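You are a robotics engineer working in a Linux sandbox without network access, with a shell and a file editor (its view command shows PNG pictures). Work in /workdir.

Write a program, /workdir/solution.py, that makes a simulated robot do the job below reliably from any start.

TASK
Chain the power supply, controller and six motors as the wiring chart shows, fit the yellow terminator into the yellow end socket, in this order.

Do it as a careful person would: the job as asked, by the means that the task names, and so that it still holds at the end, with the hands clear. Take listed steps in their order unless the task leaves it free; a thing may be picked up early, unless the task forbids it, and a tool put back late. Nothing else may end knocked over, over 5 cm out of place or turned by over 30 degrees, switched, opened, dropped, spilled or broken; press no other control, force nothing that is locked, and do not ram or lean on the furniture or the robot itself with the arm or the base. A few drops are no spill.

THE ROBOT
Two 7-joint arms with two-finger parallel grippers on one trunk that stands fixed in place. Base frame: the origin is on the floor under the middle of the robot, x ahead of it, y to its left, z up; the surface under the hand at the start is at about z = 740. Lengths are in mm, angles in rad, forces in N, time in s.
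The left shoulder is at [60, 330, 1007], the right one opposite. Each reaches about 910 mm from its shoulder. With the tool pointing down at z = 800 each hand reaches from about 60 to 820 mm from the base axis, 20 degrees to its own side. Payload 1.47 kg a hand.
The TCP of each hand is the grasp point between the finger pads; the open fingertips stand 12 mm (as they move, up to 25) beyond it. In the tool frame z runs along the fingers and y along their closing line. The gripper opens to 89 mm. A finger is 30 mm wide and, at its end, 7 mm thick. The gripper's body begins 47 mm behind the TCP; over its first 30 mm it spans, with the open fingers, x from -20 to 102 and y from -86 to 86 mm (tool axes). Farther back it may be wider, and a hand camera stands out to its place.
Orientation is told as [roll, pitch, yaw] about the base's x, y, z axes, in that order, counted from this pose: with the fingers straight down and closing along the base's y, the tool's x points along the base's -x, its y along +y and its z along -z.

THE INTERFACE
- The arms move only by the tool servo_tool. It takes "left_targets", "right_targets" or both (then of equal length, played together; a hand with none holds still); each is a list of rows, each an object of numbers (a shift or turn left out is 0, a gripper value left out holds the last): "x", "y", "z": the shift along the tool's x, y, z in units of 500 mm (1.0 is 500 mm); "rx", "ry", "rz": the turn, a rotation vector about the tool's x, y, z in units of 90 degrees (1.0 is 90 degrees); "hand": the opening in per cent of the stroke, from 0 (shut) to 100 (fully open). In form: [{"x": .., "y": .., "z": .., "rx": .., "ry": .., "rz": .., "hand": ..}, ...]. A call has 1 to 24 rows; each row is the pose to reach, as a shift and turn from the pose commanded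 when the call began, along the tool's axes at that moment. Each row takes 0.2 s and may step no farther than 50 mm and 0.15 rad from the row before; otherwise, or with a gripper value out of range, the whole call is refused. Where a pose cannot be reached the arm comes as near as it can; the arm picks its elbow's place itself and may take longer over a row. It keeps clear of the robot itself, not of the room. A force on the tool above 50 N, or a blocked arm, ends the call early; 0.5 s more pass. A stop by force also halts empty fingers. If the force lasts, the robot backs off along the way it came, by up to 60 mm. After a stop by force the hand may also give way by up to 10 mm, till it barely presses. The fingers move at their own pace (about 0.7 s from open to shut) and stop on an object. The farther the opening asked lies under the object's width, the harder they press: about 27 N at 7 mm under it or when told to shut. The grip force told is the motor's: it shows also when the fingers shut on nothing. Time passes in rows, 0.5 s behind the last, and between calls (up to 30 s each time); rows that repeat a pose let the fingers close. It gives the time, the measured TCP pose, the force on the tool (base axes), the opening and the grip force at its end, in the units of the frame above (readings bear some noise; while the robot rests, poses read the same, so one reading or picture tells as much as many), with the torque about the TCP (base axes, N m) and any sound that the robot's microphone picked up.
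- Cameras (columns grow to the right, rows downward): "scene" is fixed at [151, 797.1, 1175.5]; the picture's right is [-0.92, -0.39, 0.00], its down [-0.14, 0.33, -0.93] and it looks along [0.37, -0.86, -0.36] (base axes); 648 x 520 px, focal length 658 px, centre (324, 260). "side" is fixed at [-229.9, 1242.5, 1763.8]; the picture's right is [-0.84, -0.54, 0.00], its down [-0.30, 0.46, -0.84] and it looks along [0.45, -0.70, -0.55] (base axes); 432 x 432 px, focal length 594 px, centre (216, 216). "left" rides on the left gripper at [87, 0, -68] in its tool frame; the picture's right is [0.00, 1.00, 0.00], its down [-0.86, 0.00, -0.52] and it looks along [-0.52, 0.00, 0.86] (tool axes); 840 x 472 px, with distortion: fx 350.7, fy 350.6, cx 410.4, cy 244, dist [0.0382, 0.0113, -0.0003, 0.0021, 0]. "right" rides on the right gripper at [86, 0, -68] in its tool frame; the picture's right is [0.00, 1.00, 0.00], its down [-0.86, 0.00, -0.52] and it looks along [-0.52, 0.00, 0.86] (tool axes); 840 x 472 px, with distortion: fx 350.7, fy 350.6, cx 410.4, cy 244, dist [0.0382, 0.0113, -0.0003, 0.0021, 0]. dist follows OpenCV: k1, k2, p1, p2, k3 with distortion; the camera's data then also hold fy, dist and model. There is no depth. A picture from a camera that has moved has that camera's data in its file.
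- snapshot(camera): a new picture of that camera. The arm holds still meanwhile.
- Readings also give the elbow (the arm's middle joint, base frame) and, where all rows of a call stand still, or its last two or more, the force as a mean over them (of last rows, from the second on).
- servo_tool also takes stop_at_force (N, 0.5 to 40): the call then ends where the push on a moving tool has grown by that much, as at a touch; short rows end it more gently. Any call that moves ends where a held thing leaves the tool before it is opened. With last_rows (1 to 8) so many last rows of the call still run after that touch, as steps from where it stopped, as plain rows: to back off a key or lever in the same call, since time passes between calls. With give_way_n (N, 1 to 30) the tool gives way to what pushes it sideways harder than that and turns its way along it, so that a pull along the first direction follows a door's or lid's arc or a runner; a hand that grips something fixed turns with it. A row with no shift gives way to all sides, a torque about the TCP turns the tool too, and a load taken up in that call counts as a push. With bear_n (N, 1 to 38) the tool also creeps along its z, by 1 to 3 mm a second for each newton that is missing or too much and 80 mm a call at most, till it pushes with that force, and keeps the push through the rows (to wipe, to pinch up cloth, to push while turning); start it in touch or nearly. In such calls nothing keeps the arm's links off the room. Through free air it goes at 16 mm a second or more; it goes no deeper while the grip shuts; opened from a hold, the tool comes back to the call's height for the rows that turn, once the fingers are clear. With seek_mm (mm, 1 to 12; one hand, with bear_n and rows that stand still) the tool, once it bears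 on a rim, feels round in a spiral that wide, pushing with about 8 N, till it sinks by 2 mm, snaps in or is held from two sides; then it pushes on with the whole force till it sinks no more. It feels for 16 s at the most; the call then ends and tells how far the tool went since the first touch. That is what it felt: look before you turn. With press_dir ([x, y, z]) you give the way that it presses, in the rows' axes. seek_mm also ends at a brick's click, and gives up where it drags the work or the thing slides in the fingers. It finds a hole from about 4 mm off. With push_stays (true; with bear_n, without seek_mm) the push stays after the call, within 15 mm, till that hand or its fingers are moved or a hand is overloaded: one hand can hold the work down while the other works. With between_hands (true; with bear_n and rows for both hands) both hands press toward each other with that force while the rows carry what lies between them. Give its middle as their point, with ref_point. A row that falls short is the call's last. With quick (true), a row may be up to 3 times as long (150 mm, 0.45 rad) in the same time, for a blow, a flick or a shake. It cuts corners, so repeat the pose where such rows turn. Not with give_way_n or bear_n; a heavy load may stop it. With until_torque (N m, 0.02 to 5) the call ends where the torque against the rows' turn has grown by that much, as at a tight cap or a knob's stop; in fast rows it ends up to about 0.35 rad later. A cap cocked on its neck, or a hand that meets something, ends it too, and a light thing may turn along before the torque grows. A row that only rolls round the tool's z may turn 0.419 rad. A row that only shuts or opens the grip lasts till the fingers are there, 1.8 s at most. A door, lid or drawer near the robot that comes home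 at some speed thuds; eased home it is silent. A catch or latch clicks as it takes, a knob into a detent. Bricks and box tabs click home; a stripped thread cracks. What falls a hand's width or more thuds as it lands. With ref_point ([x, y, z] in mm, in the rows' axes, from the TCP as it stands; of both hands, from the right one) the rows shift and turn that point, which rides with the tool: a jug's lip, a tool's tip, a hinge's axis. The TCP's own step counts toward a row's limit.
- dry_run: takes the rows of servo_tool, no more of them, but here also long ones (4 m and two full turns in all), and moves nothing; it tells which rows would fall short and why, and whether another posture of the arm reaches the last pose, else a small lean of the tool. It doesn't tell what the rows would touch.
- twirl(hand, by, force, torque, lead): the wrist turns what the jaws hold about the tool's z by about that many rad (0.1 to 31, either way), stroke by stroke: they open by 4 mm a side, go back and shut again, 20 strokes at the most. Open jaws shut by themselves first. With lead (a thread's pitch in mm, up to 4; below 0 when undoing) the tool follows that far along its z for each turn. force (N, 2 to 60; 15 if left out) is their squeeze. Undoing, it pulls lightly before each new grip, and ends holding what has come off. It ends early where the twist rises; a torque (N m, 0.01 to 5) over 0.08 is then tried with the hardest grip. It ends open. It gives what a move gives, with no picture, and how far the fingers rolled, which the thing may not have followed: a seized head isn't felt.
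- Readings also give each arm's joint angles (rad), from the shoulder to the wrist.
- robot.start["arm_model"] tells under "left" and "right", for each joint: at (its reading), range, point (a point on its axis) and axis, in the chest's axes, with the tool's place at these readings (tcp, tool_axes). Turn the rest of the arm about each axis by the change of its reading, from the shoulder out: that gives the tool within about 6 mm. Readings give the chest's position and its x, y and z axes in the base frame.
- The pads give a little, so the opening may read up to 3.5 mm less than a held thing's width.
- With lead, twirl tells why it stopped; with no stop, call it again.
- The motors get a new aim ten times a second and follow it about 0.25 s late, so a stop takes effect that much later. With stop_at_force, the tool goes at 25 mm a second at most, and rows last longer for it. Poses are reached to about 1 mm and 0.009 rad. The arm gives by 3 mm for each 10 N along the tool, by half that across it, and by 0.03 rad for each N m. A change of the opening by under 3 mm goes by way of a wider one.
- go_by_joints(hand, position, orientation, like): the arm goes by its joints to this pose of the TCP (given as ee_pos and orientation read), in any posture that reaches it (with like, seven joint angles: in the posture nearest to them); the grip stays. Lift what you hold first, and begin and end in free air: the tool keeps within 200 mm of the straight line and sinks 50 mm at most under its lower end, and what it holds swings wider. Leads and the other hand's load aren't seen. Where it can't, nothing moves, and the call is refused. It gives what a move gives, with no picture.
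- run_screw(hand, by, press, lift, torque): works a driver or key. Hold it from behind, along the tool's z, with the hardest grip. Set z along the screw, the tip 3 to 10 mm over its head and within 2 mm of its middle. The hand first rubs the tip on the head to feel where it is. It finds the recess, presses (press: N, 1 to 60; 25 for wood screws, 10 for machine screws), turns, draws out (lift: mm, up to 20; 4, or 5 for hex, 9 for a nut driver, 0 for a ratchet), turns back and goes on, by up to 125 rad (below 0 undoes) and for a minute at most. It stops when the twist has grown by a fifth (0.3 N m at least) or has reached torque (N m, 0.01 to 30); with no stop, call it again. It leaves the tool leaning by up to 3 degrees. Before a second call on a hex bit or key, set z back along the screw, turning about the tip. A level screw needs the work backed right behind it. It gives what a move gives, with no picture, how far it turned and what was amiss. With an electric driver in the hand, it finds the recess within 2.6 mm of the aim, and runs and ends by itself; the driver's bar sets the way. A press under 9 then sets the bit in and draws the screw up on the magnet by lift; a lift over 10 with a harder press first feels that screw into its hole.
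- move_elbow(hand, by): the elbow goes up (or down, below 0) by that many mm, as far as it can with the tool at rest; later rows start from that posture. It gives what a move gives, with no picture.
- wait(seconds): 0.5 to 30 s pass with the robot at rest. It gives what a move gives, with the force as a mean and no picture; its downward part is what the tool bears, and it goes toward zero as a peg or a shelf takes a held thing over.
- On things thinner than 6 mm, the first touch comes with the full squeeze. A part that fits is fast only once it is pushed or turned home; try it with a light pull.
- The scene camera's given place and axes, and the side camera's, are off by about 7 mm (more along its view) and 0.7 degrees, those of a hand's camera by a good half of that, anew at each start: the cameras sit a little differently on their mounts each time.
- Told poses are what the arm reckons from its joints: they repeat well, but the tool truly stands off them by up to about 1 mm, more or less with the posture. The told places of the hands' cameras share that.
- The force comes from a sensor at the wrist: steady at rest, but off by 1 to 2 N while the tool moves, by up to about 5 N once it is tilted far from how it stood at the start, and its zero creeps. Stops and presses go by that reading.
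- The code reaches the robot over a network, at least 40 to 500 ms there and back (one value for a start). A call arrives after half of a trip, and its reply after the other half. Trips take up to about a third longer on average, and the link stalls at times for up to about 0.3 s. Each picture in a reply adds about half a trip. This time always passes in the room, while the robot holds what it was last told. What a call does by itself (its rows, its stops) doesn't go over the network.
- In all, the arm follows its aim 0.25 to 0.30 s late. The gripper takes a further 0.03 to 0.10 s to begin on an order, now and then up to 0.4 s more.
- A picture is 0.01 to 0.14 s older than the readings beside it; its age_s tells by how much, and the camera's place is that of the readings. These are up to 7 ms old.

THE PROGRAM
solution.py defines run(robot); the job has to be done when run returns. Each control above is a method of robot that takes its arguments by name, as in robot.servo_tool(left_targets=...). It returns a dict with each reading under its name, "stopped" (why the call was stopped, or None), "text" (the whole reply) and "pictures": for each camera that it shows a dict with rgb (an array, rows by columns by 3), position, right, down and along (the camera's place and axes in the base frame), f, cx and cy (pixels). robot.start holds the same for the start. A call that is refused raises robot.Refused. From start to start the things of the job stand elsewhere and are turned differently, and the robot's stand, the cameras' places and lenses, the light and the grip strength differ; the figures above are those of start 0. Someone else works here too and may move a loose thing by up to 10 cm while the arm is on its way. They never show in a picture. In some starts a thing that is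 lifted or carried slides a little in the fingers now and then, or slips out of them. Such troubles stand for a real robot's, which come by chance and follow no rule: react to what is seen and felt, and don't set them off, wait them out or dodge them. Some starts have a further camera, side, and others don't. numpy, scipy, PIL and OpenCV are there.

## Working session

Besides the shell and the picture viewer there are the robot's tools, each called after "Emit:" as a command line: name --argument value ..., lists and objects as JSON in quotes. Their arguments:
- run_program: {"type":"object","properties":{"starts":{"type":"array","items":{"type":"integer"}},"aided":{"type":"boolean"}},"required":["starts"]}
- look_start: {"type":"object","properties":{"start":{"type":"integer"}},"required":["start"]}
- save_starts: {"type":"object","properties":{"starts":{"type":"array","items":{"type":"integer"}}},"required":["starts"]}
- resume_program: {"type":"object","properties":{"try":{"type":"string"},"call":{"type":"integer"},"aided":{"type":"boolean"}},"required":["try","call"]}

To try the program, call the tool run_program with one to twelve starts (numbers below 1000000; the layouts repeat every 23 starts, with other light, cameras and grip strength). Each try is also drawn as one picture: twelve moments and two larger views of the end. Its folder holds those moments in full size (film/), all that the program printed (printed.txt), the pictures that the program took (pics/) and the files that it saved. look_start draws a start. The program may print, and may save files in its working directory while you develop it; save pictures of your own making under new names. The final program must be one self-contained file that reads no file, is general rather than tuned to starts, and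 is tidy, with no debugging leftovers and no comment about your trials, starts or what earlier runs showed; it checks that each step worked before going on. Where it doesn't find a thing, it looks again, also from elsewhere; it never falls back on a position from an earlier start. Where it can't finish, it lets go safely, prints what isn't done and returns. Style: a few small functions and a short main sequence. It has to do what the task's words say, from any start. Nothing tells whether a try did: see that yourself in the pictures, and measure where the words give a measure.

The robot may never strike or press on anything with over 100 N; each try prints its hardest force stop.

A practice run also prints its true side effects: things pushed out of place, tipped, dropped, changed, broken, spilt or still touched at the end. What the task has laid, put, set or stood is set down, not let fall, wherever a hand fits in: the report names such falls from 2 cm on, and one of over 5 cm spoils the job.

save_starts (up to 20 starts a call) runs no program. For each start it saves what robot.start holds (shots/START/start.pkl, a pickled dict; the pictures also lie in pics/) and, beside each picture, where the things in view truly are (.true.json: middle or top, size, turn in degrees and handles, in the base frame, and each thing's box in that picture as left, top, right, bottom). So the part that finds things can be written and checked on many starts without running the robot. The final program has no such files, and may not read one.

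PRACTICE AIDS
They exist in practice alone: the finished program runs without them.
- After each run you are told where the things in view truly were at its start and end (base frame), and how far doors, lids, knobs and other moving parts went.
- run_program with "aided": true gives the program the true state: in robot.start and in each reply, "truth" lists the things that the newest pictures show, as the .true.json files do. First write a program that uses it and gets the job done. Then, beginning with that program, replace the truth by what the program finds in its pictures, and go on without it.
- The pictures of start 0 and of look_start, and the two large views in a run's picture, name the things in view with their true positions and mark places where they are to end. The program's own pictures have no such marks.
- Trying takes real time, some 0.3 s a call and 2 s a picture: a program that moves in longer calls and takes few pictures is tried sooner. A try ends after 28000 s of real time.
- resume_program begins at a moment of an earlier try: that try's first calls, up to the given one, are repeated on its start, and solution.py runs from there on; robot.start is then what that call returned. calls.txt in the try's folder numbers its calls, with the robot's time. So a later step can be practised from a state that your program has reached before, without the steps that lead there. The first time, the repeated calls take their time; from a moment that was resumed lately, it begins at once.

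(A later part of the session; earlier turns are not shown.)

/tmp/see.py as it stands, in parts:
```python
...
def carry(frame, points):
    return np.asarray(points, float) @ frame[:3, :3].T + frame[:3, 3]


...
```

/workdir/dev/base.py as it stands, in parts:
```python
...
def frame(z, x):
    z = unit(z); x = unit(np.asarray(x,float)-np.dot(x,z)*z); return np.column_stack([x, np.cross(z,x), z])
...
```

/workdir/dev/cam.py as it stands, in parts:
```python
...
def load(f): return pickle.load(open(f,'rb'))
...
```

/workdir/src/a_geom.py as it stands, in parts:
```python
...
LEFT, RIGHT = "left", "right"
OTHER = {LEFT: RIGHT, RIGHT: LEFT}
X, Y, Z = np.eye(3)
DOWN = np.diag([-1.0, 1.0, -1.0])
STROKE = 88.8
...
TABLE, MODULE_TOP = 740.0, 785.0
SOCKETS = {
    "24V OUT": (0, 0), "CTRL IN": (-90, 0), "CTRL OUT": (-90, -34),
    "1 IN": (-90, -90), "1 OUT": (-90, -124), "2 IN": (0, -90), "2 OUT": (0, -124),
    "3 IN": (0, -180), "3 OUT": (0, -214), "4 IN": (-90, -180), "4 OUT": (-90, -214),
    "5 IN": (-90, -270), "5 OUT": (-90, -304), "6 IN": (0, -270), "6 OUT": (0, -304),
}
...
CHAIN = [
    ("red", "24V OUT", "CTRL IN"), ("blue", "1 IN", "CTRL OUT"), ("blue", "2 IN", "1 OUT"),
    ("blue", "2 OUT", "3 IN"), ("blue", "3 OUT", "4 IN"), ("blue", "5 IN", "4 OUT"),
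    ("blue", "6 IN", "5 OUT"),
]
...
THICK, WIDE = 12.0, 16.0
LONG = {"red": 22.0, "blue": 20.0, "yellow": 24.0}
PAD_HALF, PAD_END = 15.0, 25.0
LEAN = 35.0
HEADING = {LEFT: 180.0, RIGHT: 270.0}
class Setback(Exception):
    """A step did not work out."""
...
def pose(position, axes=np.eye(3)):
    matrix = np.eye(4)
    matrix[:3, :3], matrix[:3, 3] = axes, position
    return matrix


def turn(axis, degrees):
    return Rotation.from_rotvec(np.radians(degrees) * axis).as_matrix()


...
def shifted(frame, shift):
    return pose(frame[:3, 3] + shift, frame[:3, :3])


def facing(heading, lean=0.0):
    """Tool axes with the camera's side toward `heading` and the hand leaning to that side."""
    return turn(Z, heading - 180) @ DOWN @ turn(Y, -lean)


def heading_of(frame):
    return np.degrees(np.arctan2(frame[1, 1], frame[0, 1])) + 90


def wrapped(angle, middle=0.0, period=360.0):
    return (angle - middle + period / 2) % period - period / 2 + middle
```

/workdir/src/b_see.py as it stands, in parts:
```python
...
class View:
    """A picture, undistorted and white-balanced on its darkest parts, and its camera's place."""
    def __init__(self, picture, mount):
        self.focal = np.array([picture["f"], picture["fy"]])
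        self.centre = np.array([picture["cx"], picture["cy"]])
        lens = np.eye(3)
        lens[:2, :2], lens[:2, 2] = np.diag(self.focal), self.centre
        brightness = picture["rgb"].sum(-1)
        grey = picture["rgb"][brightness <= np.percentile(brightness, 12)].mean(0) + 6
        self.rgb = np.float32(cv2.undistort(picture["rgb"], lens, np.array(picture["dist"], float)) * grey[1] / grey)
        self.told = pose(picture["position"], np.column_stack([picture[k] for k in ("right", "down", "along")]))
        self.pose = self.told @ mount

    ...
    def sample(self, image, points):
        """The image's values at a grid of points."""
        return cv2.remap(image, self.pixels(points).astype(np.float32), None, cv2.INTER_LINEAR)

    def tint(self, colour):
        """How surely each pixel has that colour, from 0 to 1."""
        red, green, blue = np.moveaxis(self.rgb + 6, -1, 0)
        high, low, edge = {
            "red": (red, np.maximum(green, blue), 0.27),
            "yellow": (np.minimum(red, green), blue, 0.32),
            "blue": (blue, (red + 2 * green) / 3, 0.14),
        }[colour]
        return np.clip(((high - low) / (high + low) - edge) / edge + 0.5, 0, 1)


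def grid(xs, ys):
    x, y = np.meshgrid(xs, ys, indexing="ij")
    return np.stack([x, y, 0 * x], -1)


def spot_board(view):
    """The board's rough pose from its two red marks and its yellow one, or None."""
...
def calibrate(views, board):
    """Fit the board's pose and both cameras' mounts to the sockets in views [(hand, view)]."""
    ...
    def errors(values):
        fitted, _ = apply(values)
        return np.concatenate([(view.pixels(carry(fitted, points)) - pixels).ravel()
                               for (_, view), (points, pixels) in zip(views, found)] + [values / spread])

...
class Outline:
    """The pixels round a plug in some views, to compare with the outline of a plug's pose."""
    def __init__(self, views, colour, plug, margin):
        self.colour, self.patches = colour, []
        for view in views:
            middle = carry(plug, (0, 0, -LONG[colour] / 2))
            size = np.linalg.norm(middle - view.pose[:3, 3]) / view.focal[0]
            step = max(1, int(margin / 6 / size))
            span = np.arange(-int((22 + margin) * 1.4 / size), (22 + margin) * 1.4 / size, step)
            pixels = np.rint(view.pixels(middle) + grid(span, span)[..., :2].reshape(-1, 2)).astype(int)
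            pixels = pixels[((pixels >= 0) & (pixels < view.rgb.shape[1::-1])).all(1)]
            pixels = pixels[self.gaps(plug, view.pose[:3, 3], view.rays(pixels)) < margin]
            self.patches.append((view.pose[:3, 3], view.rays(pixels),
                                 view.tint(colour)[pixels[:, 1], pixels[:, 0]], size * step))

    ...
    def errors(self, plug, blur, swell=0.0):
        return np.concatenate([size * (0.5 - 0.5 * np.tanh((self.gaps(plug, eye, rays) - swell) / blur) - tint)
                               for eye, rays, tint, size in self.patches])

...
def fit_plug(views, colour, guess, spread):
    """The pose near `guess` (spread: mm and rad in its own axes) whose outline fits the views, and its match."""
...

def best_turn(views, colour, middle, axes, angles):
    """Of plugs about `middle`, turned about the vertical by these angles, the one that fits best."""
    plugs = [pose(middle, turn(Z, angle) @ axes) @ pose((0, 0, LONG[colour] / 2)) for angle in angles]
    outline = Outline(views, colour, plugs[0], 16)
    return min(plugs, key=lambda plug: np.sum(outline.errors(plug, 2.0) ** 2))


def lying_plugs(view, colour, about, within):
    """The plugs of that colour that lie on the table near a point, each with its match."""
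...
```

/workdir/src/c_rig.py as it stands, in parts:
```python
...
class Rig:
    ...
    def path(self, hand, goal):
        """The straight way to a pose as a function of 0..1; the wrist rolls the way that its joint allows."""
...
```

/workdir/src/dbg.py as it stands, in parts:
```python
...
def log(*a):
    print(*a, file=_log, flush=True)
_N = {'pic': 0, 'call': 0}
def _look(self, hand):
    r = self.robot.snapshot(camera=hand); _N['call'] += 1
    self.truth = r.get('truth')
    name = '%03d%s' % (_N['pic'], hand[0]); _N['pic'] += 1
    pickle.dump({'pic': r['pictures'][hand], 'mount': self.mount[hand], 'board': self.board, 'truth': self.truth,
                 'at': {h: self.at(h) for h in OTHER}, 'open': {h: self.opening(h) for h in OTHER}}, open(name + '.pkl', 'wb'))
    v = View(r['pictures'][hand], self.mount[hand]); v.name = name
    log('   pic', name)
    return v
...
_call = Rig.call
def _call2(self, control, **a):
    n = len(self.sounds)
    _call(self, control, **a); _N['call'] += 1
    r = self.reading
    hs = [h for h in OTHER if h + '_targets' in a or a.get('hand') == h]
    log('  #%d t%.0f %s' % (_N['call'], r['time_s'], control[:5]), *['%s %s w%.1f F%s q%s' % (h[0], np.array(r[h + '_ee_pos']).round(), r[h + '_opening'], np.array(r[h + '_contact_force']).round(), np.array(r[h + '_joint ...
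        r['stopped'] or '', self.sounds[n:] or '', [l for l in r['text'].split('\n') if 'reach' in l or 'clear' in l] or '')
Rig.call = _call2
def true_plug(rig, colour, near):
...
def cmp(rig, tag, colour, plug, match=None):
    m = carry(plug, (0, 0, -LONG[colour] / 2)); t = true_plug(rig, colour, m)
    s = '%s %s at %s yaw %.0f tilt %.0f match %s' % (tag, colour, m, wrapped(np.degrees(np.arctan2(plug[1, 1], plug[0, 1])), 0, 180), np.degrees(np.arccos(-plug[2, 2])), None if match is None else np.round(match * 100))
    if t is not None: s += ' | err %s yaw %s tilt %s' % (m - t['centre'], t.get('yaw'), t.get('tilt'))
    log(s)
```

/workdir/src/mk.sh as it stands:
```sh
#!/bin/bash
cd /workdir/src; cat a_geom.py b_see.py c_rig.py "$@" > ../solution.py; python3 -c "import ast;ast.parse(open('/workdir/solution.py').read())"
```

View /workdir/v/a.png

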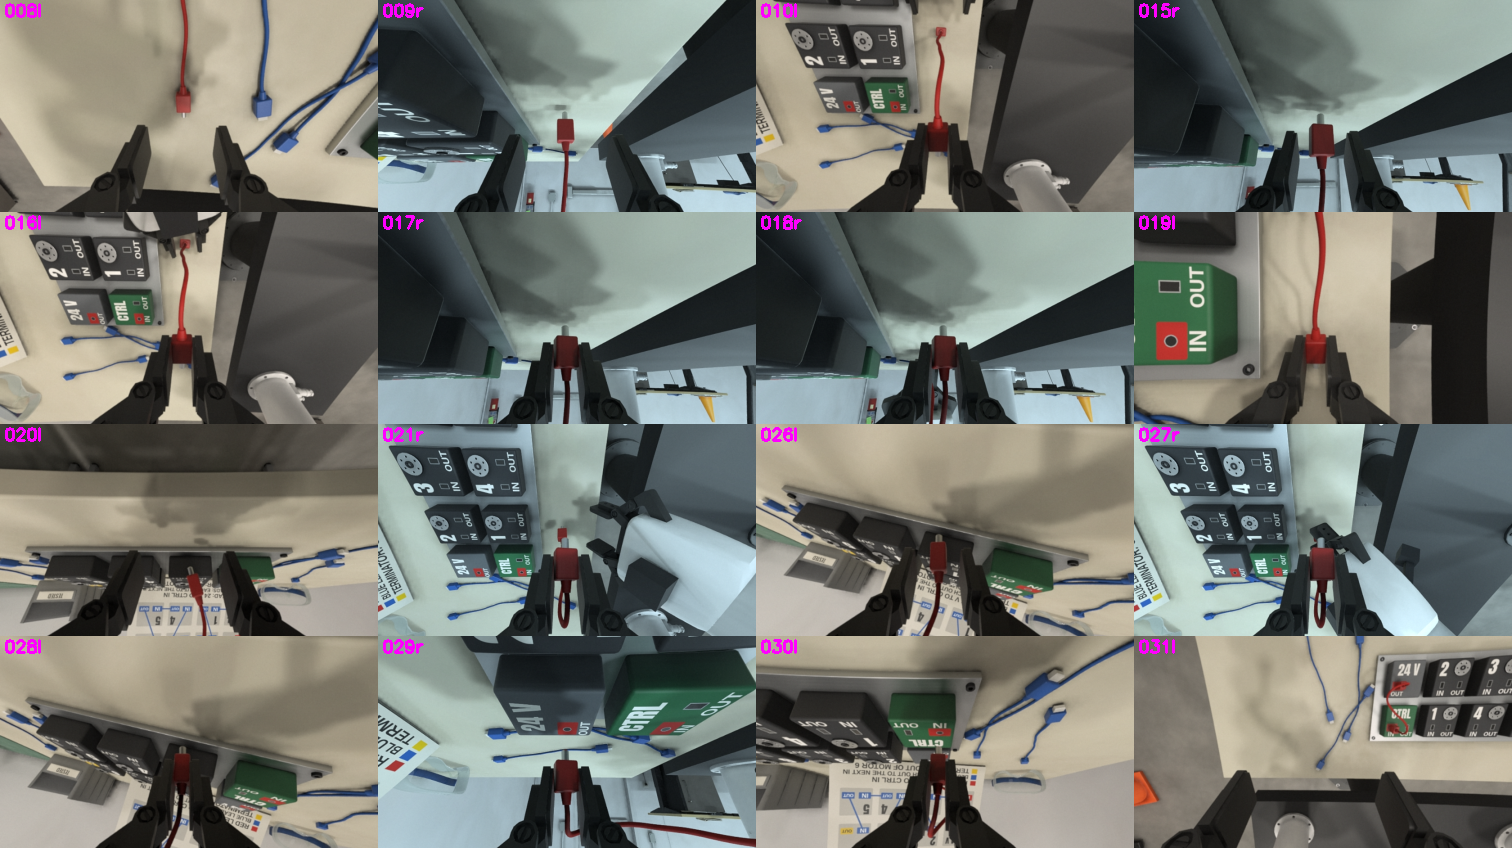

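View /workdir/runs/010_start0/film.png

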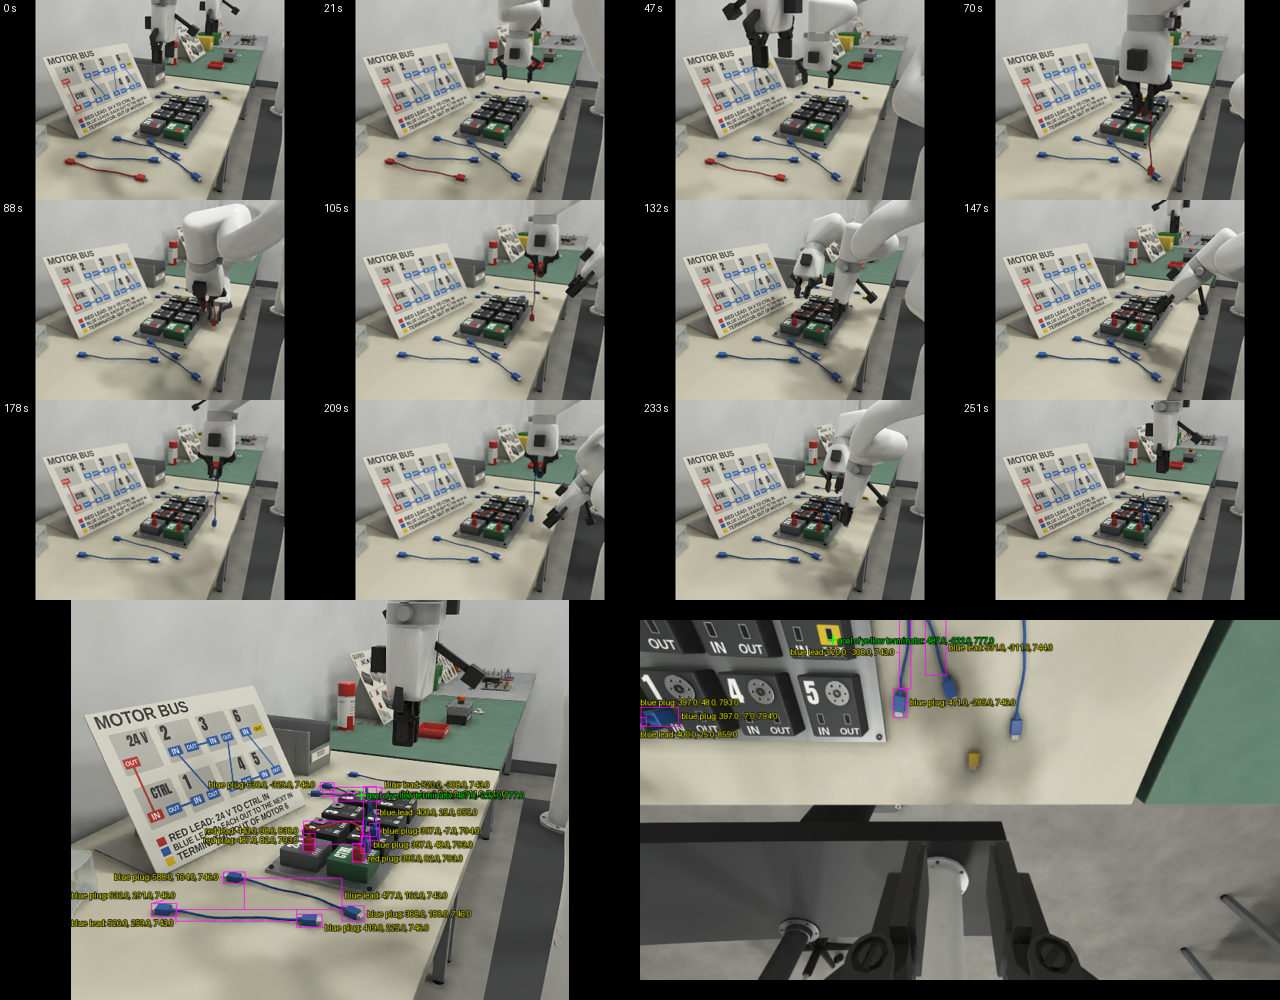

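```bash
cd /workdir/runs/010_start0; grep -n -A12 "^hang blue at \[304.4 -54.  7" log.txt | cut -c1-200; grep -B5 -A3 "SEEK 1 IN" log.txt | cut -c1-330; sed -n '100,106p' calls.txt | cut -c1-250; ls; cat printed.txt
```

```text
136:hang blue at [304.4 -54.  769.3] yaw -2 tilt 3 match [93. 93.] | err [-0.6  1.   1.3] yaw 176.0 tilt 2
137-   off [ -2.5 -18.9  -5.6] holder [  2.6  63.9 220.6]
138-  #105 t187 servo r [306. -65. 791.] w34.0 F[1. 0. 0.] q[ 1.  -0.  -0.4  2.8  1.7  0.5  0.7]   
139-   pic 039r
140-around blue at [304.2 -54.7 769.7] yaw -3 tilt 4 match [100.  97.] | err [-0.8  0.3  1.7] yaw 176.0 tilt 2
141-   pic 040l
142-  #108 t189 servo r [306. -65. 791.] w16.0 F[ 1.  1. -0.] q[ 1.  -0.  -0.4  2.8  1.7  0.5  0.7]   
143-   pic 041r
144-prior blue at [306.3 -51.7 770. ] yaw -2 tilt 4 match None | err [0.3 3.3 2. ] yaw 177.0 tilt 2
145-held blue at [305.5 -52.5 769.3] yaw -2 tilt 6 match [99. 96.] | err [-0.5  2.5  1.3] yaw 177.0 tilt 2
146-  #110 t191 servo l [307.  95. 904.] w16.0 F[-0.  0.  0.] q[ 0.3 -0.5  0.3  2.8  0.9  0.8 -1.6]   
147-  #111 t193 servo l [307. 106. 779.] w16.0 F[-0.  0. -0.] q[ 0.4 -0.1  0.2  2.8  1.4  0.4 -2.3]   
148-   pic 042r
   pic 053r
prior blue at [398.7 -20.5 831. ] yaw -0 tilt 0 match None | err [-1.3  2.5  1. ] yaw 179.0 tilt 3
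held blue at [398.7 -20.8 830.7] yaw -0 tilt 1 match [100.  95.] | err [-1.3  2.2  0.7] yaw 179.0 tilt 3
  #136 t222 servo r [400. -16. 833.] w16.0 F[ 1.  0. -0.] q[ 0.9  0.1 -0.2  2.4  1.1  0.5  1.2]   
  #137 t229 servo r [397. -15. 818.] w16.0 F[ 1. -0.  0.] q[ 0.9  0.1 -0.2  2.4  1.2  0.5  1.1] stopped in row 4 (right hand): it sank and bears again, or is held from two sides; the commanded pose is now the measured one ['heard: snap'] 
SEEK 1 IN [-1.   1.9 -0.8] ['heard: snap']
  #138 t230 servo r [397. -15. 818.] w26.0 F[ 1.  0. -0.] q[ 0.9  0.1 -0.2  2.4  1.2  0.5  1.1]   
  #139 t233 servo r [397. -65. 893.] w26.0 F[ 1.  0. -0.] q[ 0.8 -0.2 -0.3  2.5  0.8  0.6  1.4]   
  #141 t238 servo r [ 400. -360. 1080.] w26.0 F[ 0.  0. -0.] q[ 0.6 -0.6 -0.5  2.1 -0.3  1.5  0.2]   
100 184.8 s snapshot
101 185.0 s snapshot
102 185.1 s snapshot
103 185.4 s snapshot
104 185.5 s snapshot
105 187.1 s servo_tool
106 187.1 s snapshot
000l.pkl
001l.pkl
002l.pkl
003l.pkl
004r.pkl
005r.pkl
006r.pkl
007l.pkl
008l.pkl
009r.pkl
010l.pkl
011r.pkl
012l.pkl
013r.pkl
014l.pkl
015r.pkl
016l.pkl
017r.pkl
018r.pkl
019l.pkl
020l.pkl
021r.pkl
022l.pkl
023r.pkl
024l.pkl
025r.pkl
026l.pkl
027r.pkl
028l.pkl
029r.pkl
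030l.pkl
031l.pkl
032l.pkl
033r.pkl
034l.pkl
035r.pkl
036l.pkl
037r.pkl
038l.pkl
039r.pkl
040l.pkl
041r.pkl
042r.pkl
043l.pkl
044l.pkl
045r.pkl
046l.pkl
047r.pkl
048l.pkl
049r.pkl
050l.pkl
051r.pkl
052l.pkl
053r.pkl
054l.pkl
calls.txt
film
film.png
log.txt
pics
printed.txt
solution.py
24V OUT [-2.5  2.3 -1. ] ['heard: snap']
CTRL IN [-1.4 -0.3 -0.7] ['heard: snap']
1 IN [-1.   1.9 -0.8] ['heard: snap']
CTRL OUT [-1.1 -0.1 -0.9] ['heard: snap']
```

```bash
cd /workdir/src; sed -i 's/np.maximum(green, blue), 0.27)/np.maximum(green, blue), 0.18)/; s/np.minimum(red, green), blue, 0.32)/np.minimum(red, green), blue, 0.25)/; s#(red + 2 \* green) / 3, 0.14)#(red + 2 * green) / 3, 0.13)#' b_see.py; cat a_geom.py b_see.py > /tmp/see.py; cat > /tmp/t3.py <<'E'
import sys; sys.path.insert(0,'/tmp')
from see import *
import pickle,glob
np.set_printoptions(precision=1, suppress=True, linewidth=170)
T=[]
for d,fn in (('009_start0','008r'),('009_start15','008r'),('009_start19','008r'),('009_start12','005r'),('009_start12','004r')):
    p=pickle.load(open(f'/workdir/runs/{d}/{fn}.pkl','rb')); v=View(p['pic'],p['mount'])
    for pl,m in lying_plugs(v,'yellow',carry(p['board'],(-40,-474,0)),220):
        print(d,pl[:3,3],pl[:3,2],m*100)
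        span=np.arange(-30,30,0.2); g=grid(span,span)[...,[2,1,0]]+(0,0,-12)
        T.append(np.vstack([v.sample(v.rgb,carry(pl,g+(h,0,0))) for h in (6,2.5)]))
cv2.imwrite('/workdir/v/a.png',np.hstack(T)[...,::-1].clip(0,255).astype(np.uint8))
E
python3 /tmp/t3.py
```

```text
009_start0 [ 339.1 -389.6  745.9] [ 1. -0. -0.] [ 80.2 100. ]
009_start15 [ 488.6 -510.   745.4] [-1.   0.2 -0. ] [ 81. 100.]
009_start19 [ 576.6 -300.1  746.5] [1.  0.1 0. ] [ 84. 100.]
009_start12 [ 454.2 -219.1  745.1] [ 1.  -0.  -0.1] [ 87.5 100. ]
009_start12 [ 426.7 -226.7  745.8] [-1.  -0.1 -0. ] [ 84.3 100. ]
```

View /workdir/v/a.png

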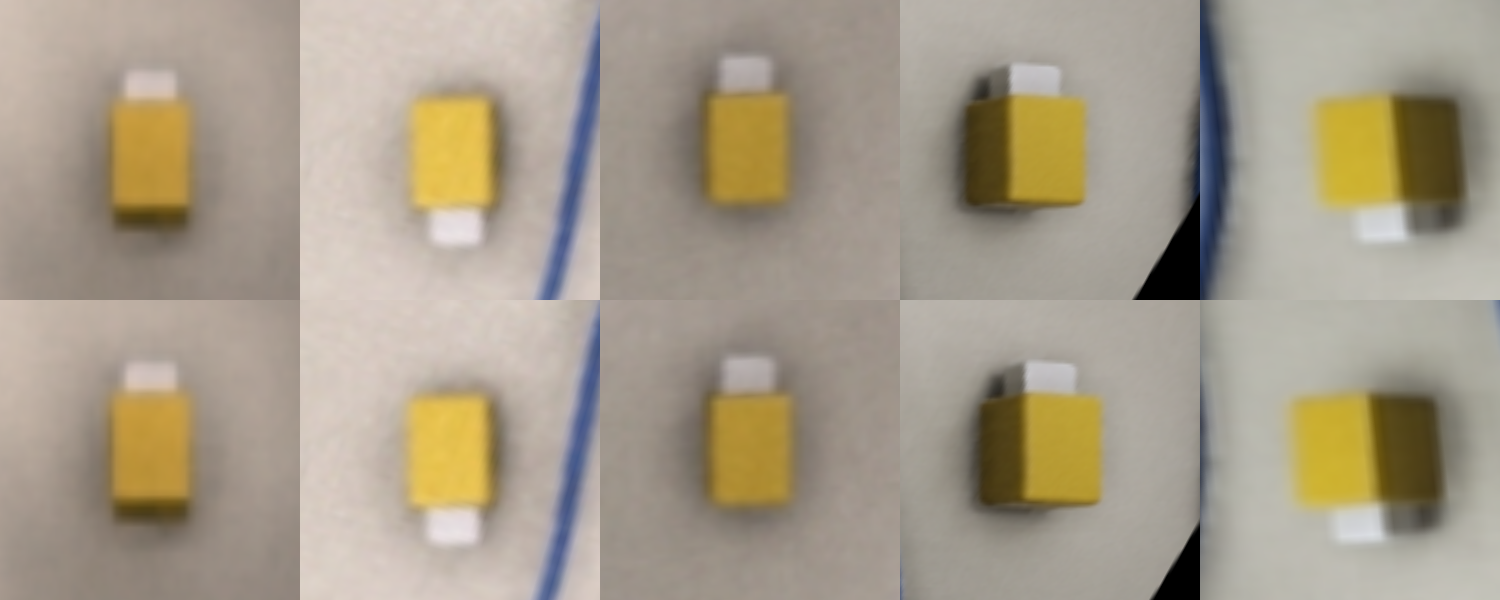

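```bash
cd /workdir/src; sed -i 's/"yellow": 24.0/"yellow": 22.0/' a_geom.py
python3 - <<'E'
s=open('b_see.py').read()
s=s.replace('''grey = picture["rgb"][brightness <= np.percentile(brightness, 12)].mean(0) + 6''','''grey = picture["rgb"][brightness <= np.percentile(brightness, 6)].mean(0) + 6''')
s=s[:s.index('def best_turn')]+'''def middle_of(plug, colour):
    return carry(plug, (0, 0, -LONG[colour] / 2))


def tongue_shows(view, plug):
    """How much brighter the place of a lying plug's tongue is than the table on either side of it."""
    patch = lambda y: carry(plug, grid(np.arange(3.0, 6.1), y + np.arange(-3.0, 3.1))[..., ::-1] + 2.5 * X)
    left, tongue, right = (view.sample(view.rgb[..., 2], patch(y)).mean() for y in (-11, 0, 11))
    return tongue / max(left, right, 1)


def lying_plugs(view, colour, about, within, level=TABLE):
    """The plugs of that colour that lie on a level near a point."""
    span = np.arange(-within, within + 1.0)
    points = grid(span, span) + (*about[:2], level + THICK / 2)
    depth = cv2.distanceTransform((view.sample(view.tint(colour), points) > 0.5).astype(np.uint8), cv2.DIST_L2, 5)
    depth = cv2.GaussianBlur(depth, (0, 0), 2)
    plugs = []
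    for middle in points[(depth > 4.5) & (depth < 14) & (depth == cv2.dilate(depth, np.ones((15, 15))))]:
        guesses = [pose(middle, turn(Z, angle) @ turn(Y, -90)) @ pose(LONG[colour] / 2 * Z) for angle in range(0, 360, 15)]
        outline = Outline([view], colour, guesses[0], 16)
        guess = min(guesses, key=lambda plug: np.sum(outline.errors(plug, 2.0) ** 2))
        plug, match = fit_plug([view], colour, guess, (0.5, 5, 5, 0.3, 0.03, 0.03))
        if colour == "yellow":
            plug = max(plug, plug @ pose(-LONG[colour] * Z, turn(X, 180)), key=lambda end: tongue_shows(view, end))
        if match.min() > 0.7:
            plugs.append(plug)
    return plugs


def hanging_plug(views, colour, expected, within=45):
    """The plug that hangs near the expected pose in all the views, and its match."""
    span = np.arange(-within, within + 1.0, 2)
    shifts = np.concatenate([grid(span, span) + height * Z for height in span])
    points = middle_of(expected, colour) + shifts
    depths = []
    for view in views:
        depth = cv2.distanceTransform((view.tint(colour) > 0.5).astype(np.uint8), cv2.DIST_L2, 5)
        size = np.linalg.norm(points - view.pose[:3, 3], axis=-1) / view.focal[0]
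        depths.append(np.minimum(view.sample(depth, points) * size, 7))
    score = np.min(depths, 0) + np.mean(depths, 0) - np.linalg.norm(shifts, axis=-1) / 15
    return fit_plug(views, colour, shifted(expected, shifts.reshape(-1, 3)[score.argmax()]), (5, 5, 5, 0.2, 0.2, 0.08))


'''
s=s.replace("middle = carry(plug, (0, 0, -LONG[colour] / 2))\n            size","middle = middle_of(plug, colour)\n            size")
open('b_see.py','w').write(s)
E
cat > c_rig.py <<'E'
# ---------------------------------------------------------------- moving

class Rig:
    """The robot, with what it holds and what it has learnt of the board."""

    def __init__(self, robot):
        self.robot, self.reading = robot, robot.start
        self.mount = {hand: np.eye(4) for hand in SIDE}
        self.board = None
        self.holds = {}
        self.plugged = set()
        self.sounds = ""
        self.awkward = []

    def call(self, control, **arguments):
        try:
            self.reading = getattr(self.robot, control)(**arguments)
        except self.robot.Refused as refusal:
            raise Setback(f"{control} was refused: {refusal}")
        self.sounds += " ".join(line for line in self.reading["text"].splitlines() if line.startswith("heard"))
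        lost = [hand for hand in self.holds if self.opening(hand) < THICK - 3]
        for hand in lost:
            del self.holds[hand]
        if lost:
            raise Setback(f"the plug slipped out of the {lost[0]} hand")

    def at(self, hand):
        axes = Rotation.from_euler("xyz", self.reading[hand + "_orientation"]).as_matrix() @ DOWN
        return pose(self.reading[hand + "_ee_pos"], axes)

    def over_board(self, hand):
        """The tool's position in the board frame."""
        return carry(np.linalg.inv(self.board), self.at(hand)[:3, 3])

    def opening(self, hand):
        return self.reading[hand + "_opening"]

    def look(self, hand):
        return View(self.robot.snapshot(camera=hand)["pictures"][hand], self.mount[hand])

    def on_board(self, x, y, z, heading=0.0, lean=0.0):
        return self.board @ pose((x, y, z), facing(heading, lean))

    def path(self, hand, goal):
        """The straight way to a pose as a function of 0..1; the wrist rolls the way that its joint allows."""
        start, wrist = self.at(hand), np.degrees(self.reading[hand + "_joint angles"][6])
        now = wrapped(heading_of(start), outward(hand, start[:3, 3]) + SIDE[hand] * wrist)
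        roll = wrapped(heading_of(goal), -40 * SIDE[hand]) - now
        rest = Rotation.from_matrix(start[:3, :3].T @ turn(Z, -roll) @ goal[:3, :3]).as_rotvec()
        return lambda part: pose(start[:3, 3] + part * (goal[:3, 3] - start[:3, 3]),
                                 turn(Z, part * roll) @ start[:3, :3] @ Rotation.from_rotvec(part * rest).as_matrix())

    def play(self, poses, opening=None, **options):
        """Run one row for each of the poses {hand: [pose]}."""
        grip = {} if opening is None else {"hand": min(100.0, 100 * opening / STROKE)}
        for hand, way in poses.items():
            steps = [np.linalg.inv(self.at(hand)) @ goal for goal in way]
            rows = [(*step[:3, 3] / 500, *Rotation.from_matrix(step[:3, :3]).as_rotvec(degrees=True) / 90) for step in steps]
            options[hand + "_targets"] = [dict(zip(("x", "y", "z", "rx", "ry", "rz"), map(float, row)), **grip) for row in rows]
        self.call("servo_tool", **options)

    def move(self, goals, speed=1.0, **options):
        """Bring the hands to their goals {hand: pose} together, starting and ending softly."""
        paths = {hand: self.path(hand, goal) for hand, goal in goals.items()}
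        tenths = [np.linalg.inv(path(0)) @ path(0.1) for path in paths.values()]
        rows = 2 + 16 / speed * max(max(np.linalg.norm(step[:3, 3]) / 48, angle_of(step) / 8.2) for step in tenths)
        calls = int(np.ceil(rows / 24))
        eased = 0.5 - 0.5 * np.cos(np.linspace(0, np.pi, int(np.ceil(rows / calls)) + 1)[1:])
        for done in range(calls):
            self.play({hand: [path((done + part) / calls) for part in eased] for hand, path in paths.items()}, **options)
            misses = [np.linalg.inv(path((done + 1) / calls)) @ self.at(hand) for hand, path in paths.items()]
            if self.reading["stopped"] or any(np.linalg.norm(m[:3, 3]) > 15 or angle_of(m) > 8 for m in misses):
                raise Setback(f"a move was cut short: {self.reading['stopped'] or 'out of reach'}")

    def grip(self, hand, opening):
        self.holds.pop(hand, None)
        self.play({hand: [self.at(hand)]}, opening)
        return self.opening(hand)


E
python3 - <<'E'
s=open('/workdir/src/a_geom.py').read()
s=s.replace('OTHER = {LEFT: RIGHT, RIGHT: LEFT}\n','OTHER = {LEFT: RIGHT, RIGHT: LEFT}\nSIDE = {LEFT: 1, RIGHT: -1}\n')
s=s.rstrip()+'''


def angle_of(frame):
    return np.degrees(Rotation.from_matrix(frame[:3, :3]).magnitude())


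def outward(hand, point):
    """The heading from that hand's shoulder to a point."""
    return np.degrees(np.arctan2(point[1] - 330 * SIDE[hand], point[0] - 60))


'''
open('/workdir/src/a_geom.py','w').write(s)
E
cat > d_job.py <<'E'
# ---------------------------------------------------------------- places and grips

def aside(hand):
    return pose((400, 400 * SIDE[hand], 1080), facing(0))


def site(rig):
    """The board point over the free table in front of the board where plugs change hands."""
    return np.array([-180, -152 - carry(rig.board, (-180, -152, 0))[1] / 2, -20])


def good_hold(hand):
    """A plug's pose in the tool: the right hand takes it across its width, the left across its thickness."""
    tilt = turn(Y, LEAN)
    return pose((PAD_HALF, 0, PAD_END) + tilt @ (-10, 0, 3.5), tilt @ turn(Z, 90 if hand == LEFT else 0))


def holds_well(rig, hand):
    if hand not in rig.holds:
        return False
    off = np.linalg.inv(good_hold(hand)) @ rig.holds[hand]
    return angle_of(off) < 12 and -2.5 < off[2, 3] < 7


def upright(rig, hand, x, y, z):
    """A plug pointing down at that board point, turned as the sockets are and as that hand holds it."""
    return rig.on_board(x, y, z, HEADING[hand], LEAN) @ pose((0, 0, 0), good_hold(hand)[:3, :3])


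def bringing(rig, hand, x, y, z):
    """The tool's pose that has the held plug upright at that board point."""
    return upright(rig, hand, x, y, z) @ np.linalg.inv(rig.holds[hand])


def top_grasp(hand, plug, colour):
    """The upright tool round a lying plug, with the fingertips high enough to pass over cables."""
    middle = middle_of(plug, colour)
    return pose(middle + (PAD_END - 0.5) * Z, facing(wrapped(heading_of(plug), outward(hand, middle), 180)))


def awkwardness(rig, view, plug, colour):
    """How much is in the way of the fingers and the hand at a lying plug."""
    middle = middle_of(plug, colour)
    x, y, _ = carry(np.linalg.inv(rig.board), middle)
    beside = grid(np.arange(-17.0, 18), np.r_[-23:-11, 12:24])[..., ::-1] - LONG[colour] / 2 * Z
    clutter = sum(view.sample(view.tint(other), carry(plug, beside)).mean() for other in LONG)
    to_modules = np.hypot(max(abs(x + 31) - 83, 0), max(abs(y + 152) - 169, 0))
    to_loops = min((np.hypot(max(abs(x + 45 - sx) - 90, 0), y - sy) for sx, sy in map(SOCKETS.get, rig.plugged)), default=200)
    failures = sum(np.linalg.norm(middle - spot) < 15 for spot in rig.awkward)
    return 10 * clutter + max(35 - to_modules, 0) / 5 + max(110 - to_loops, 0) / 20 + max(x + 60, 0) / 150 + 2 * failures


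# ---------------------------------------------------------------- the steps

def survey(rig):
    """Find the board, then learn its exact place and the cameras' mounts from several views."""
    rig.move({hand: shifted(rig.at(hand), (1080 - rig.at(hand)[2, 3]) * Z) for hand in SIDE})
    rig.move({hand: aside(hand) for hand in SIDE})
    for x, y in ((520, 0), (620, 0), (400, 0), (500, 200), (500, -150)):
        rig.move({LEFT: pose((x, y, 1100), facing(0, -15))})
        rig.board = spot_board(rig.look(LEFT))
        if rig.board is not None:
            break
    else:
        raise Setback("the board was not found")
    views = []
    for hand, stops in ((LEFT, ((-60, -40, 0), (-90, -200, 270), (-90, -150, 200))),
                        (RIGHT, ((-45, -200, 90), (-45, -260, 0), (-45, -110, 270)))):
        for x, y, heading in stops:
            rig.move({hand: rig.on_board(x, y, 125, heading)})
            views.append((hand, rig.look(hand)))
        rig.move({hand: aside(hand)})
    rig.board, rig.mount = calibrate(views, rig.board)


def choose_plug(rig, colour):
    """Look over the table until a handy plug of that colour shows; gives the hand for it and the plug."""
    stops = [(RIGHT, -90, -474), (LEFT, -90, 170), (RIGHT, -170, -152), (RIGHT, 60, -474), (LEFT, 60, 170),
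             (RIGHT, -60, -620), (LEFT, -60, 320), (RIGHT, 40, -152)]
    choices = []
    for hand, x, y in stops[colour == "red":]:
        rig.move({hand: rig.on_board(x, y, 290, 0, -15), OTHER[hand]: aside(OTHER[hand])}, opening=STROKE)
        view = rig.look(hand)
        plugs = lying_plugs(view, colour, carry(rig.board, (x + 20, y, 0)), 170)
        choices += [(awkwardness(rig, view, plug, colour), hand, plug) for plug in plugs]
        if any(choice[0] < 1.5 for choice in choices):
            break
    if not choices:
        raise Setback(f"no {colour} plug was found")
    return min(choices, key=lambda choice: choice[0])[1:]


def look_closely(rig, hand, colour, plug):
    """Measure a lying plug again from just above it."""
    over = top_grasp(hand, plug, colour)
    rig.move({hand: over @ pose((-30, 0, -65))}, opening=50)
    found = lying_plugs(rig.look(hand), colour, middle_of(plug, colour), 25)
    if not found:
        raise Setback(f"the {colour} plug is no longer where it lay")
    return min(found, key=lambda other: np.linalg.norm(middle_of(other, colour) - middle_of(plug, colour)))


def close_on(rig, hand, plug, widths):
    """Shut the fingers on a plug and note how it sits between them."""
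    hold = np.linalg.inv(rig.at(hand)) @ plug
    width = rig.grip(hand, 0)
    if min(abs(width - wanted) for wanted in widths) > 1.8:
        raise Setback(f"the {hand} fingers shut to {width} mm, which is not a plug")
    across = np.abs(hold[1, :2]).argmax()
    squared = Rotation.align_vectors([Y * np.sign(hold[1, across])], [hold[:3, across]])[0].as_matrix()
    rig.holds[hand] = pose(hold[:3, 3] * (1, 0, 1), squared @ hold[:3, :3])


def pick_up(rig, colour):
    """Take a lying plug from above; gives the hand that holds it."""
    hand, plug = choose_plug(rig, colour)
    rig.awkward.append(middle_of(plug, colour))
    rig.move({hand: shifted(top_grasp(hand, plug, colour), 200 * Z), OTHER[hand]: aside(OTHER[hand])})
    plug = look_closely(rig, hand, colour, plug)
    rig.move({hand: shifted(top_grasp(hand, plug, colour), 18 * Z)}, opening=28)
    rig.move({hand: top_grasp(hand, plug, colour)}, stop_at_force=8)
    close_on(rig, hand, plug, (WIDE,))
    return hand


def hang_lead(rig, hand):
    """Carry a lead by the held plug to where its other plug hangs just over the table at the site."""
    x, y, z = site(rig)
    if abs(rig.holds[hand][2, 2]) < 0.3:
        heading = 90 * SIDE[hand] * np.sign(rig.holds[hand][0, 2])
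        y, z = y + 60 * SIDE[hand], z + 221
    else:
        heading = HEADING[hand]
        x, y, z = (x, y, z) + turn(Z, heading) @ (50, 0, 180)
    here = rig.over_board(hand)
    high = z + 130 if here[0] > -150 and abs(here[1] + 152) < 180 else z
    rig.move({hand: shifted(rig.at(hand), (high - here[2]) * Z)}, speed=0.5)
    if np.hypot(*(here[:2] - (x, y))) > 90:
        rig.move({hand: rig.on_board(x, here[1], high, heading)})
    rig.move({hand: rig.on_board(x, y, z, heading)}, speed=0.7)


def check_hold(rig, hand, colour):
    """See how the plug sits in the fingers now."""
    spread = (0.3, 2, 4, 0.08, 0.01, 0.01) if hand == LEFT else (2, 0.3, 4, 0.01, 0.08, 0.01)
    plug, match = fit_plug([rig.look(hand)], colour, rig.at(hand) @ rig.holds[hand], spread)
    if match[0] > 0.6:
        rig.holds[hand] = np.linalg.inv(rig.at(hand)) @ plug


def take_hanging(rig, hand, colour):
    """Take the plug that hangs from the other hand, leaning so that its tip stands out of the fingers."""
    plug, tool = upright(rig, hand, *site(rig)), np.linalg.inv(good_hold(hand))
    back = rig.board[:3, :3] @ turn(Z, HEADING[hand]) @ X
    beside = rig.on_board(*(site(rig) + (0, 200 * SIDE[hand], 150)), 270, 20 if hand == RIGHT else 0)
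    rig.move({hand: beside}, opening=60)
    rig.move({hand: shifted(plug @ tool, 70 * back + 60 * Z + 70 * SIDE[hand] * rig.board[:3, 1])})
    rig.move({hand: shifted(plug @ tool, 50 * back + 10 * Z)})
    plug, match = hanging_plug([rig.look(hand), rig.look(OTHER[hand])], colour, plug)
    if match[0] < 0.6:
        raise Setback("the hanging plug was not seen")
    rig.move({hand: shifted(plug @ tool, 30 * back)}, opening=36)
    rig.move({hand: plug @ tool}, speed=0.5)
    close_on(rig, hand, plug, (THICK if hand == LEFT else WIDE,))
    check_hold(rig, hand, colour)


def put_down(rig, hand):
    """Lay this hand's plug on the table while the other hand keeps the lead."""
    (x, y, z), keeper = site(rig), OTHER[hand]
    heading = 90 * round((heading_of(rig.at(hand)) - heading_of(rig.board) + 180) / 90)
    lean = 30 * SIDE[hand] * np.sin(np.radians(heading))
    height = max(z, rig.over_board(keeper)[2] - 35)
    rig.move({hand: rig.on_board(x, y + 130 * SIDE[hand], max(height, 120), heading, lean),
              keeper: bringing(rig, keeper, x, y, height)})
    rig.move({hand: rig.on_board(x, y + 140 * SIDE[hand], TABLE - MODULE_TOP + 43, heading, lean),
              keeper: bringing(rig, keeper, x, y, z)})
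    rig.grip(hand, 40)
    rig.move({hand: rig.on_board(x, y + 210 * SIDE[hand], 140, heading, lean)})


def take_both_ends(rig, colour):
    """Pass a lead from hand to hand until each holds one of its plugs ready for a socket."""
    for _ in range(8):
        awry = [hand for hand in rig.holds if not holds_well(rig, hand)]
        if not rig.holds:
            pick_up(rig, colour)
        elif len(rig.holds) == 1:
            holder, = rig.holds
            hang_lead(rig, holder)
            take_hanging(rig, OTHER[holder], colour)
        elif awry:
            put_down(rig, awry[0])
        else:
            return
    raise Setback("the plugs do not sit well in the fingers")


def bring_to_sockets(rig, far, near):
    """Carry the lead until the right hand's plug is over its socket; the left hand keeps near with the other."""
    (x, y), spot = SOCKETS[far], site(rig)
    apart = np.array((-140, SOCKETS[near][1] - 10 - y, 20) if x == 0 else (-85, 85, 20))
    left, right = rig.over_board(LEFT), rig.over_board(RIGHT)
    stops = [(x, y - 60, 140), (x, y - 15, 35)]
    if left[2] > right[2] + 100:
        rig.move({RIGHT: bringing(rig, RIGHT, *(spot + (60, -30, 90)))})
    elif right[2] > left[2] + 100:
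        rig.move({RIGHT: bringing(rig, RIGHT, *(spot + (110, -45, 170))), LEFT: bringing(rig, LEFT, *(spot + 70 * Z))})
    if abs(left[2] - right[2]) > 100:
        stops.insert(0, spot + (100, -20, 160))
    for stop in stops:
        rig.move({RIGHT: bringing(rig, RIGHT, *stop), LEFT: rig.on_board(*(stop + apart), 180, 5)})


def plug_in(rig, hand, colour, socket):
    """Feel the held plug into a socket until it snaps home, let go and back away."""
    x, y = SOCKETS[socket]
    back = turn(Z, HEADING[hand])[:2, 0]
    for depth in (0, 4, -4):
        check_hold(rig, hand, colour)
        rig.move({hand: bringing(rig, hand, *((x, y) + depth * back), 13)}, speed=0.5)
        rig.sounds = ""
        rig.play({hand: 4 * [rig.at(hand)]}, bear_n=18, seek_mm=5, press_dir=(-rig.at(hand)[2, :3]).tolist())
        if "snap" in rig.sounds:
            break
        rig.move({hand: shifted(rig.at(hand), 25 * Z)}, speed=0.5)
    else:
        raise Setback(f"the plug did not snap into {socket}")
    rig.plugged.add(socket)
    rig.grip(hand, rig.opening(hand) + (7 if hand == LEFT else 10))
    rig.move({hand: rig.at(hand) @ pose(-90 * Z)}, speed=0.5)


def unplug(rig, hand, socket):
    """Take a seated plug out again."""
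    plug = upright(rig, hand, *SOCKETS[socket], -1)
    grasp = plug @ np.linalg.inv(good_hold(hand))
    rig.move({hand: grasp @ pose(-170 * Z)}, opening=20 if hand == LEFT else 28)
    rig.move({hand: grasp @ pose(-40 * Z)})
    rig.move({hand: grasp}, stop_at_force=8)
    close_on(rig, hand, plug, (THICK if hand == LEFT else WIDE,))
    rig.plugged.discard(socket)
    rig.move({hand: shifted(rig.at(hand), 30 * Z)}, speed=0.2)


def connect(rig, colour, far, near):
    """Join two sockets by a lead."""
    for hand, socket, other in ((RIGHT, far, near), (LEFT, near, far)):
        if socket in rig.plugged and other not in rig.plugged:
            unplug(rig, hand, socket)
    take_both_ends(rig, colour)
    bring_to_sockets(rig, far, near)
    plug_in(rig, RIGHT, colour, far)
    rig.move({RIGHT: aside(RIGHT)})
    x, y = SOCKETS[near]
    rig.move({LEFT: bringing(rig, LEFT, x - 30, y, 35)})
    plug_in(rig, LEFT, colour, near)
    rig.move({LEFT: rig.on_board(x - 50, y + 30, 220, 200)})


def terminate(rig):
    """Lay the terminator in front of the board, take it from behind with a leaning hand and plug it in."""
    ready = rig.board @ pose((-190, site(rig)[1] + 60, TABLE - MODULE_TOP + THICK / 2), turn(Z, -90) @ turn(Y, -90))
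    if RIGHT not in rig.holds:
        hand = pick_up(rig, "yellow")
        place = ready @ np.linalg.inv(rig.holds[hand])
        here = rig.over_board(hand)
        rig.move({hand: shifted(rig.at(hand), 45 * Z)}, speed=0.5)
        rig.move({hand: shifted(place, 40 * Z + rig.board[:3, 1] * (here[1] - site(rig)[1] - 60))})
        rig.move({hand: shifted(place, 15 * Z)})
        rig.move({hand: shifted(place, 0.5 * Z)}, speed=0.5)
        rig.grip(hand, 40)
        rig.move({hand: shifted(rig.at(hand), 60 * Z)})
        plug = look_closely(rig, RIGHT, "yellow", ready)
        if plug[:3, 2] @ ready[:3, 2] < 0.9:
            raise Setback("the terminator lies the wrong way round")
        heading = heading_of(plug) + 180
        tilt = turn(Y, 26)
        grasp = pose(plug[:3, 3], facing(heading, -64)) @ pose(-np.array((-PAD_HALF, 0, PAD_END)) - tilt @ (4.5, 0, 15.5))
        rig.move({RIGHT: shifted(grasp, 70 * Z)}, opening=30)
        rig.move({RIGHT: shifted(grasp, 15 * Z)})
        rig.move({RIGHT: grasp}, speed=0.3)
        close_on(rig, RIGHT, plug, (WIDE,))
        rig.move({RIGHT: shifted(rig.at(RIGHT), 40 * Z)}, speed=0.5)
        rig.move({RIGHT: rig.on_board(-190, -300, 30, 90)})
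        rig.move({RIGHT: rig.on_board(-190, -400, 30, 270)})
    x, y = SOCKETS["6 OUT"]
    rig.move({RIGHT: bringing(rig, RIGHT, x, y - 100, 20)})
    rig.move({RIGHT: bringing(rig, RIGHT, x, y - 15, 25)})
    plug_in(rig, RIGHT, "yellow", "6 OUT")


def withdraw(rig):
    """Take the empty hands out of the way."""
    for hand in SIDE:
        if hand not in rig.holds:
            if rig.at(hand)[2, 3] < MODULE_TOP + 150:
                rig.grip(hand, max(rig.opening(hand), 22))
                rig.move({hand: rig.at(hand) @ pose(-80 * Z)}, speed=0.5)
            rig.move({hand: shifted(rig.at(hand), max(1000 - rig.at(hand)[2, 3], 0) * Z * (not rig.holds))})
            rig.move({hand: aside(hand)}, opening=60)


def attempt(rig, step, *arguments):
    """Do a step, starting over from wherever a setback leaves things; says whether it was done."""
    for tried in range(6):
        try:
            if tried:
                withdraw(rig)
            step(rig, *arguments)
            return True
        except Setback as setback:
            print(f"{step.__name__} {' '.join(arguments)}: {setback}")
    return False


def run(robot):
    rig = Rig(robot)
    steps = [(survey,)] + [(connect, *link) for link in CHAIN] + [(terminate,)]
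    if not all(attempt(rig, *step) for step in steps):
        print("Not done; still empty:", ", ".join(name for name in SOCKETS if name not in rig.plugged))
    attempt(rig, withdraw)
E
python3 - <<'E'
s=open('/workdir/src/dbg.py').read()
s=s.replace("n = len(self.sounds)\n    _call(self, control, **a); _N['call'] += 1\n    r = self.reading","""_N['call'] += 1
    try: _call(self, control, **a)
    finally: _after(self, control, a)
def _after(self, control, a):
    r = self.reading""")
s=s.replace("r['stopped'] or '', self.sounds[n:] or '', [l for l in r['text'].split('\\n') if 'reach' in l or 'clear' in l] or '')","r['stopped'] or '', [l for l in r['text'].split('\\n') if 'reach' in l or l.startswith('heard')] or '')")
s=s.replace("    self.truth = r.get('truth')\n","    self.truth = r.get('truth'); _N['rig'] = self\n")
s+='''
def _wrap(name, after):
    f = globals()[name]
    def g(*a, **k):
        if name in _STEPS: log('>>', name, *[x for x in a if isinstance(x, str)], '#%d' % _N['call'])
        try: out = f(*a, **k)
        except Setback as e:
            if name in ('connect', 'terminate', 'survey', 'withdraw'): log('SETBACK', e)
            raise
        if after: after(out, *a)
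        return out
    g.__name__ = name; globals()[name] = g
_STEPS = ('connect', 'terminate', 'survey', 'withdraw', 'pick_up', 'hang_lead', 'take_hanging', 'put_down', 'bring_to_sockets', 'plug_in', 'unplug')
def _held(out, rig, hand, colour):
    off = np.linalg.inv(good_hold(hand)) @ rig.holds[hand]
    cmp(rig, 'held %s off %s rot %s' % (hand, off[:3, 3], Rotation.from_matrix(off[:3, :3]).as_rotvec(degrees=True)), colour, rig.at(hand) @ rig.holds[hand], _N['match'])
def _scene(out, rig, *a):
    r = rig.robot.snapshot(camera='scene'); _N['call'] += 1
    cv2.imwrite('scene%d.jpg' % len(rig.plugged), r['pictures']['scene']['rgb'][..., ::-1])
_wrap('fit_plug', lambda out, *a: _N.update(match=out[1]))
_wrap('hanging_plug', lambda out, views, colour, exp: cmp(_N['rig'], 'hang off %s' % (out[0][:3, 3] - exp[:3, 3]), colour, *out))
_wrap('look_closely', lambda out, rig, hand, colour, plug: cmp(rig, 'close moved %s' % (out[:3, 3] - plug[:3, 3]), colour, out, _N['match']))
_wrap('awkwardness', lambda out, rig, view, plug, colour: log('   awk %.1f' % out, carry(np.linalg.inv(rig.board), middle_of(plug, colour))))
_wrap('check_hold', _held)
_wrap('survey', lambda out, rig: log('board', rig.board[:3, 3], '%.2f' % (heading_of(rig.board) - 180), *[rig.mount[h][:3, 3] for h in SIDE]))
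_wrap('connect', _scene); _wrap('terminate', _scene)
for _n in _STEPS[3:]: _wrap(_n, None)
_play = Rig.play
def _play2(self, poses, opening=None, **o):
    h = list(poses)[0]; a = self.at(h); t = self.reading['time_s']
    _play(self, poses, opening, **o)
    if 'seek_mm' in o: log('SEEK', h, self.at(h)[:3, 3] - a[:3, 3] + 13 * Z, '%.0fs' % (self.reading['time_s'] - t), self.sounds)
Rig.play = _play2
'''
open('/workdir/src/dbg.py','w').write(s)
E
./mk.sh d_job.py dbg.py
```

```text
(no output)
```

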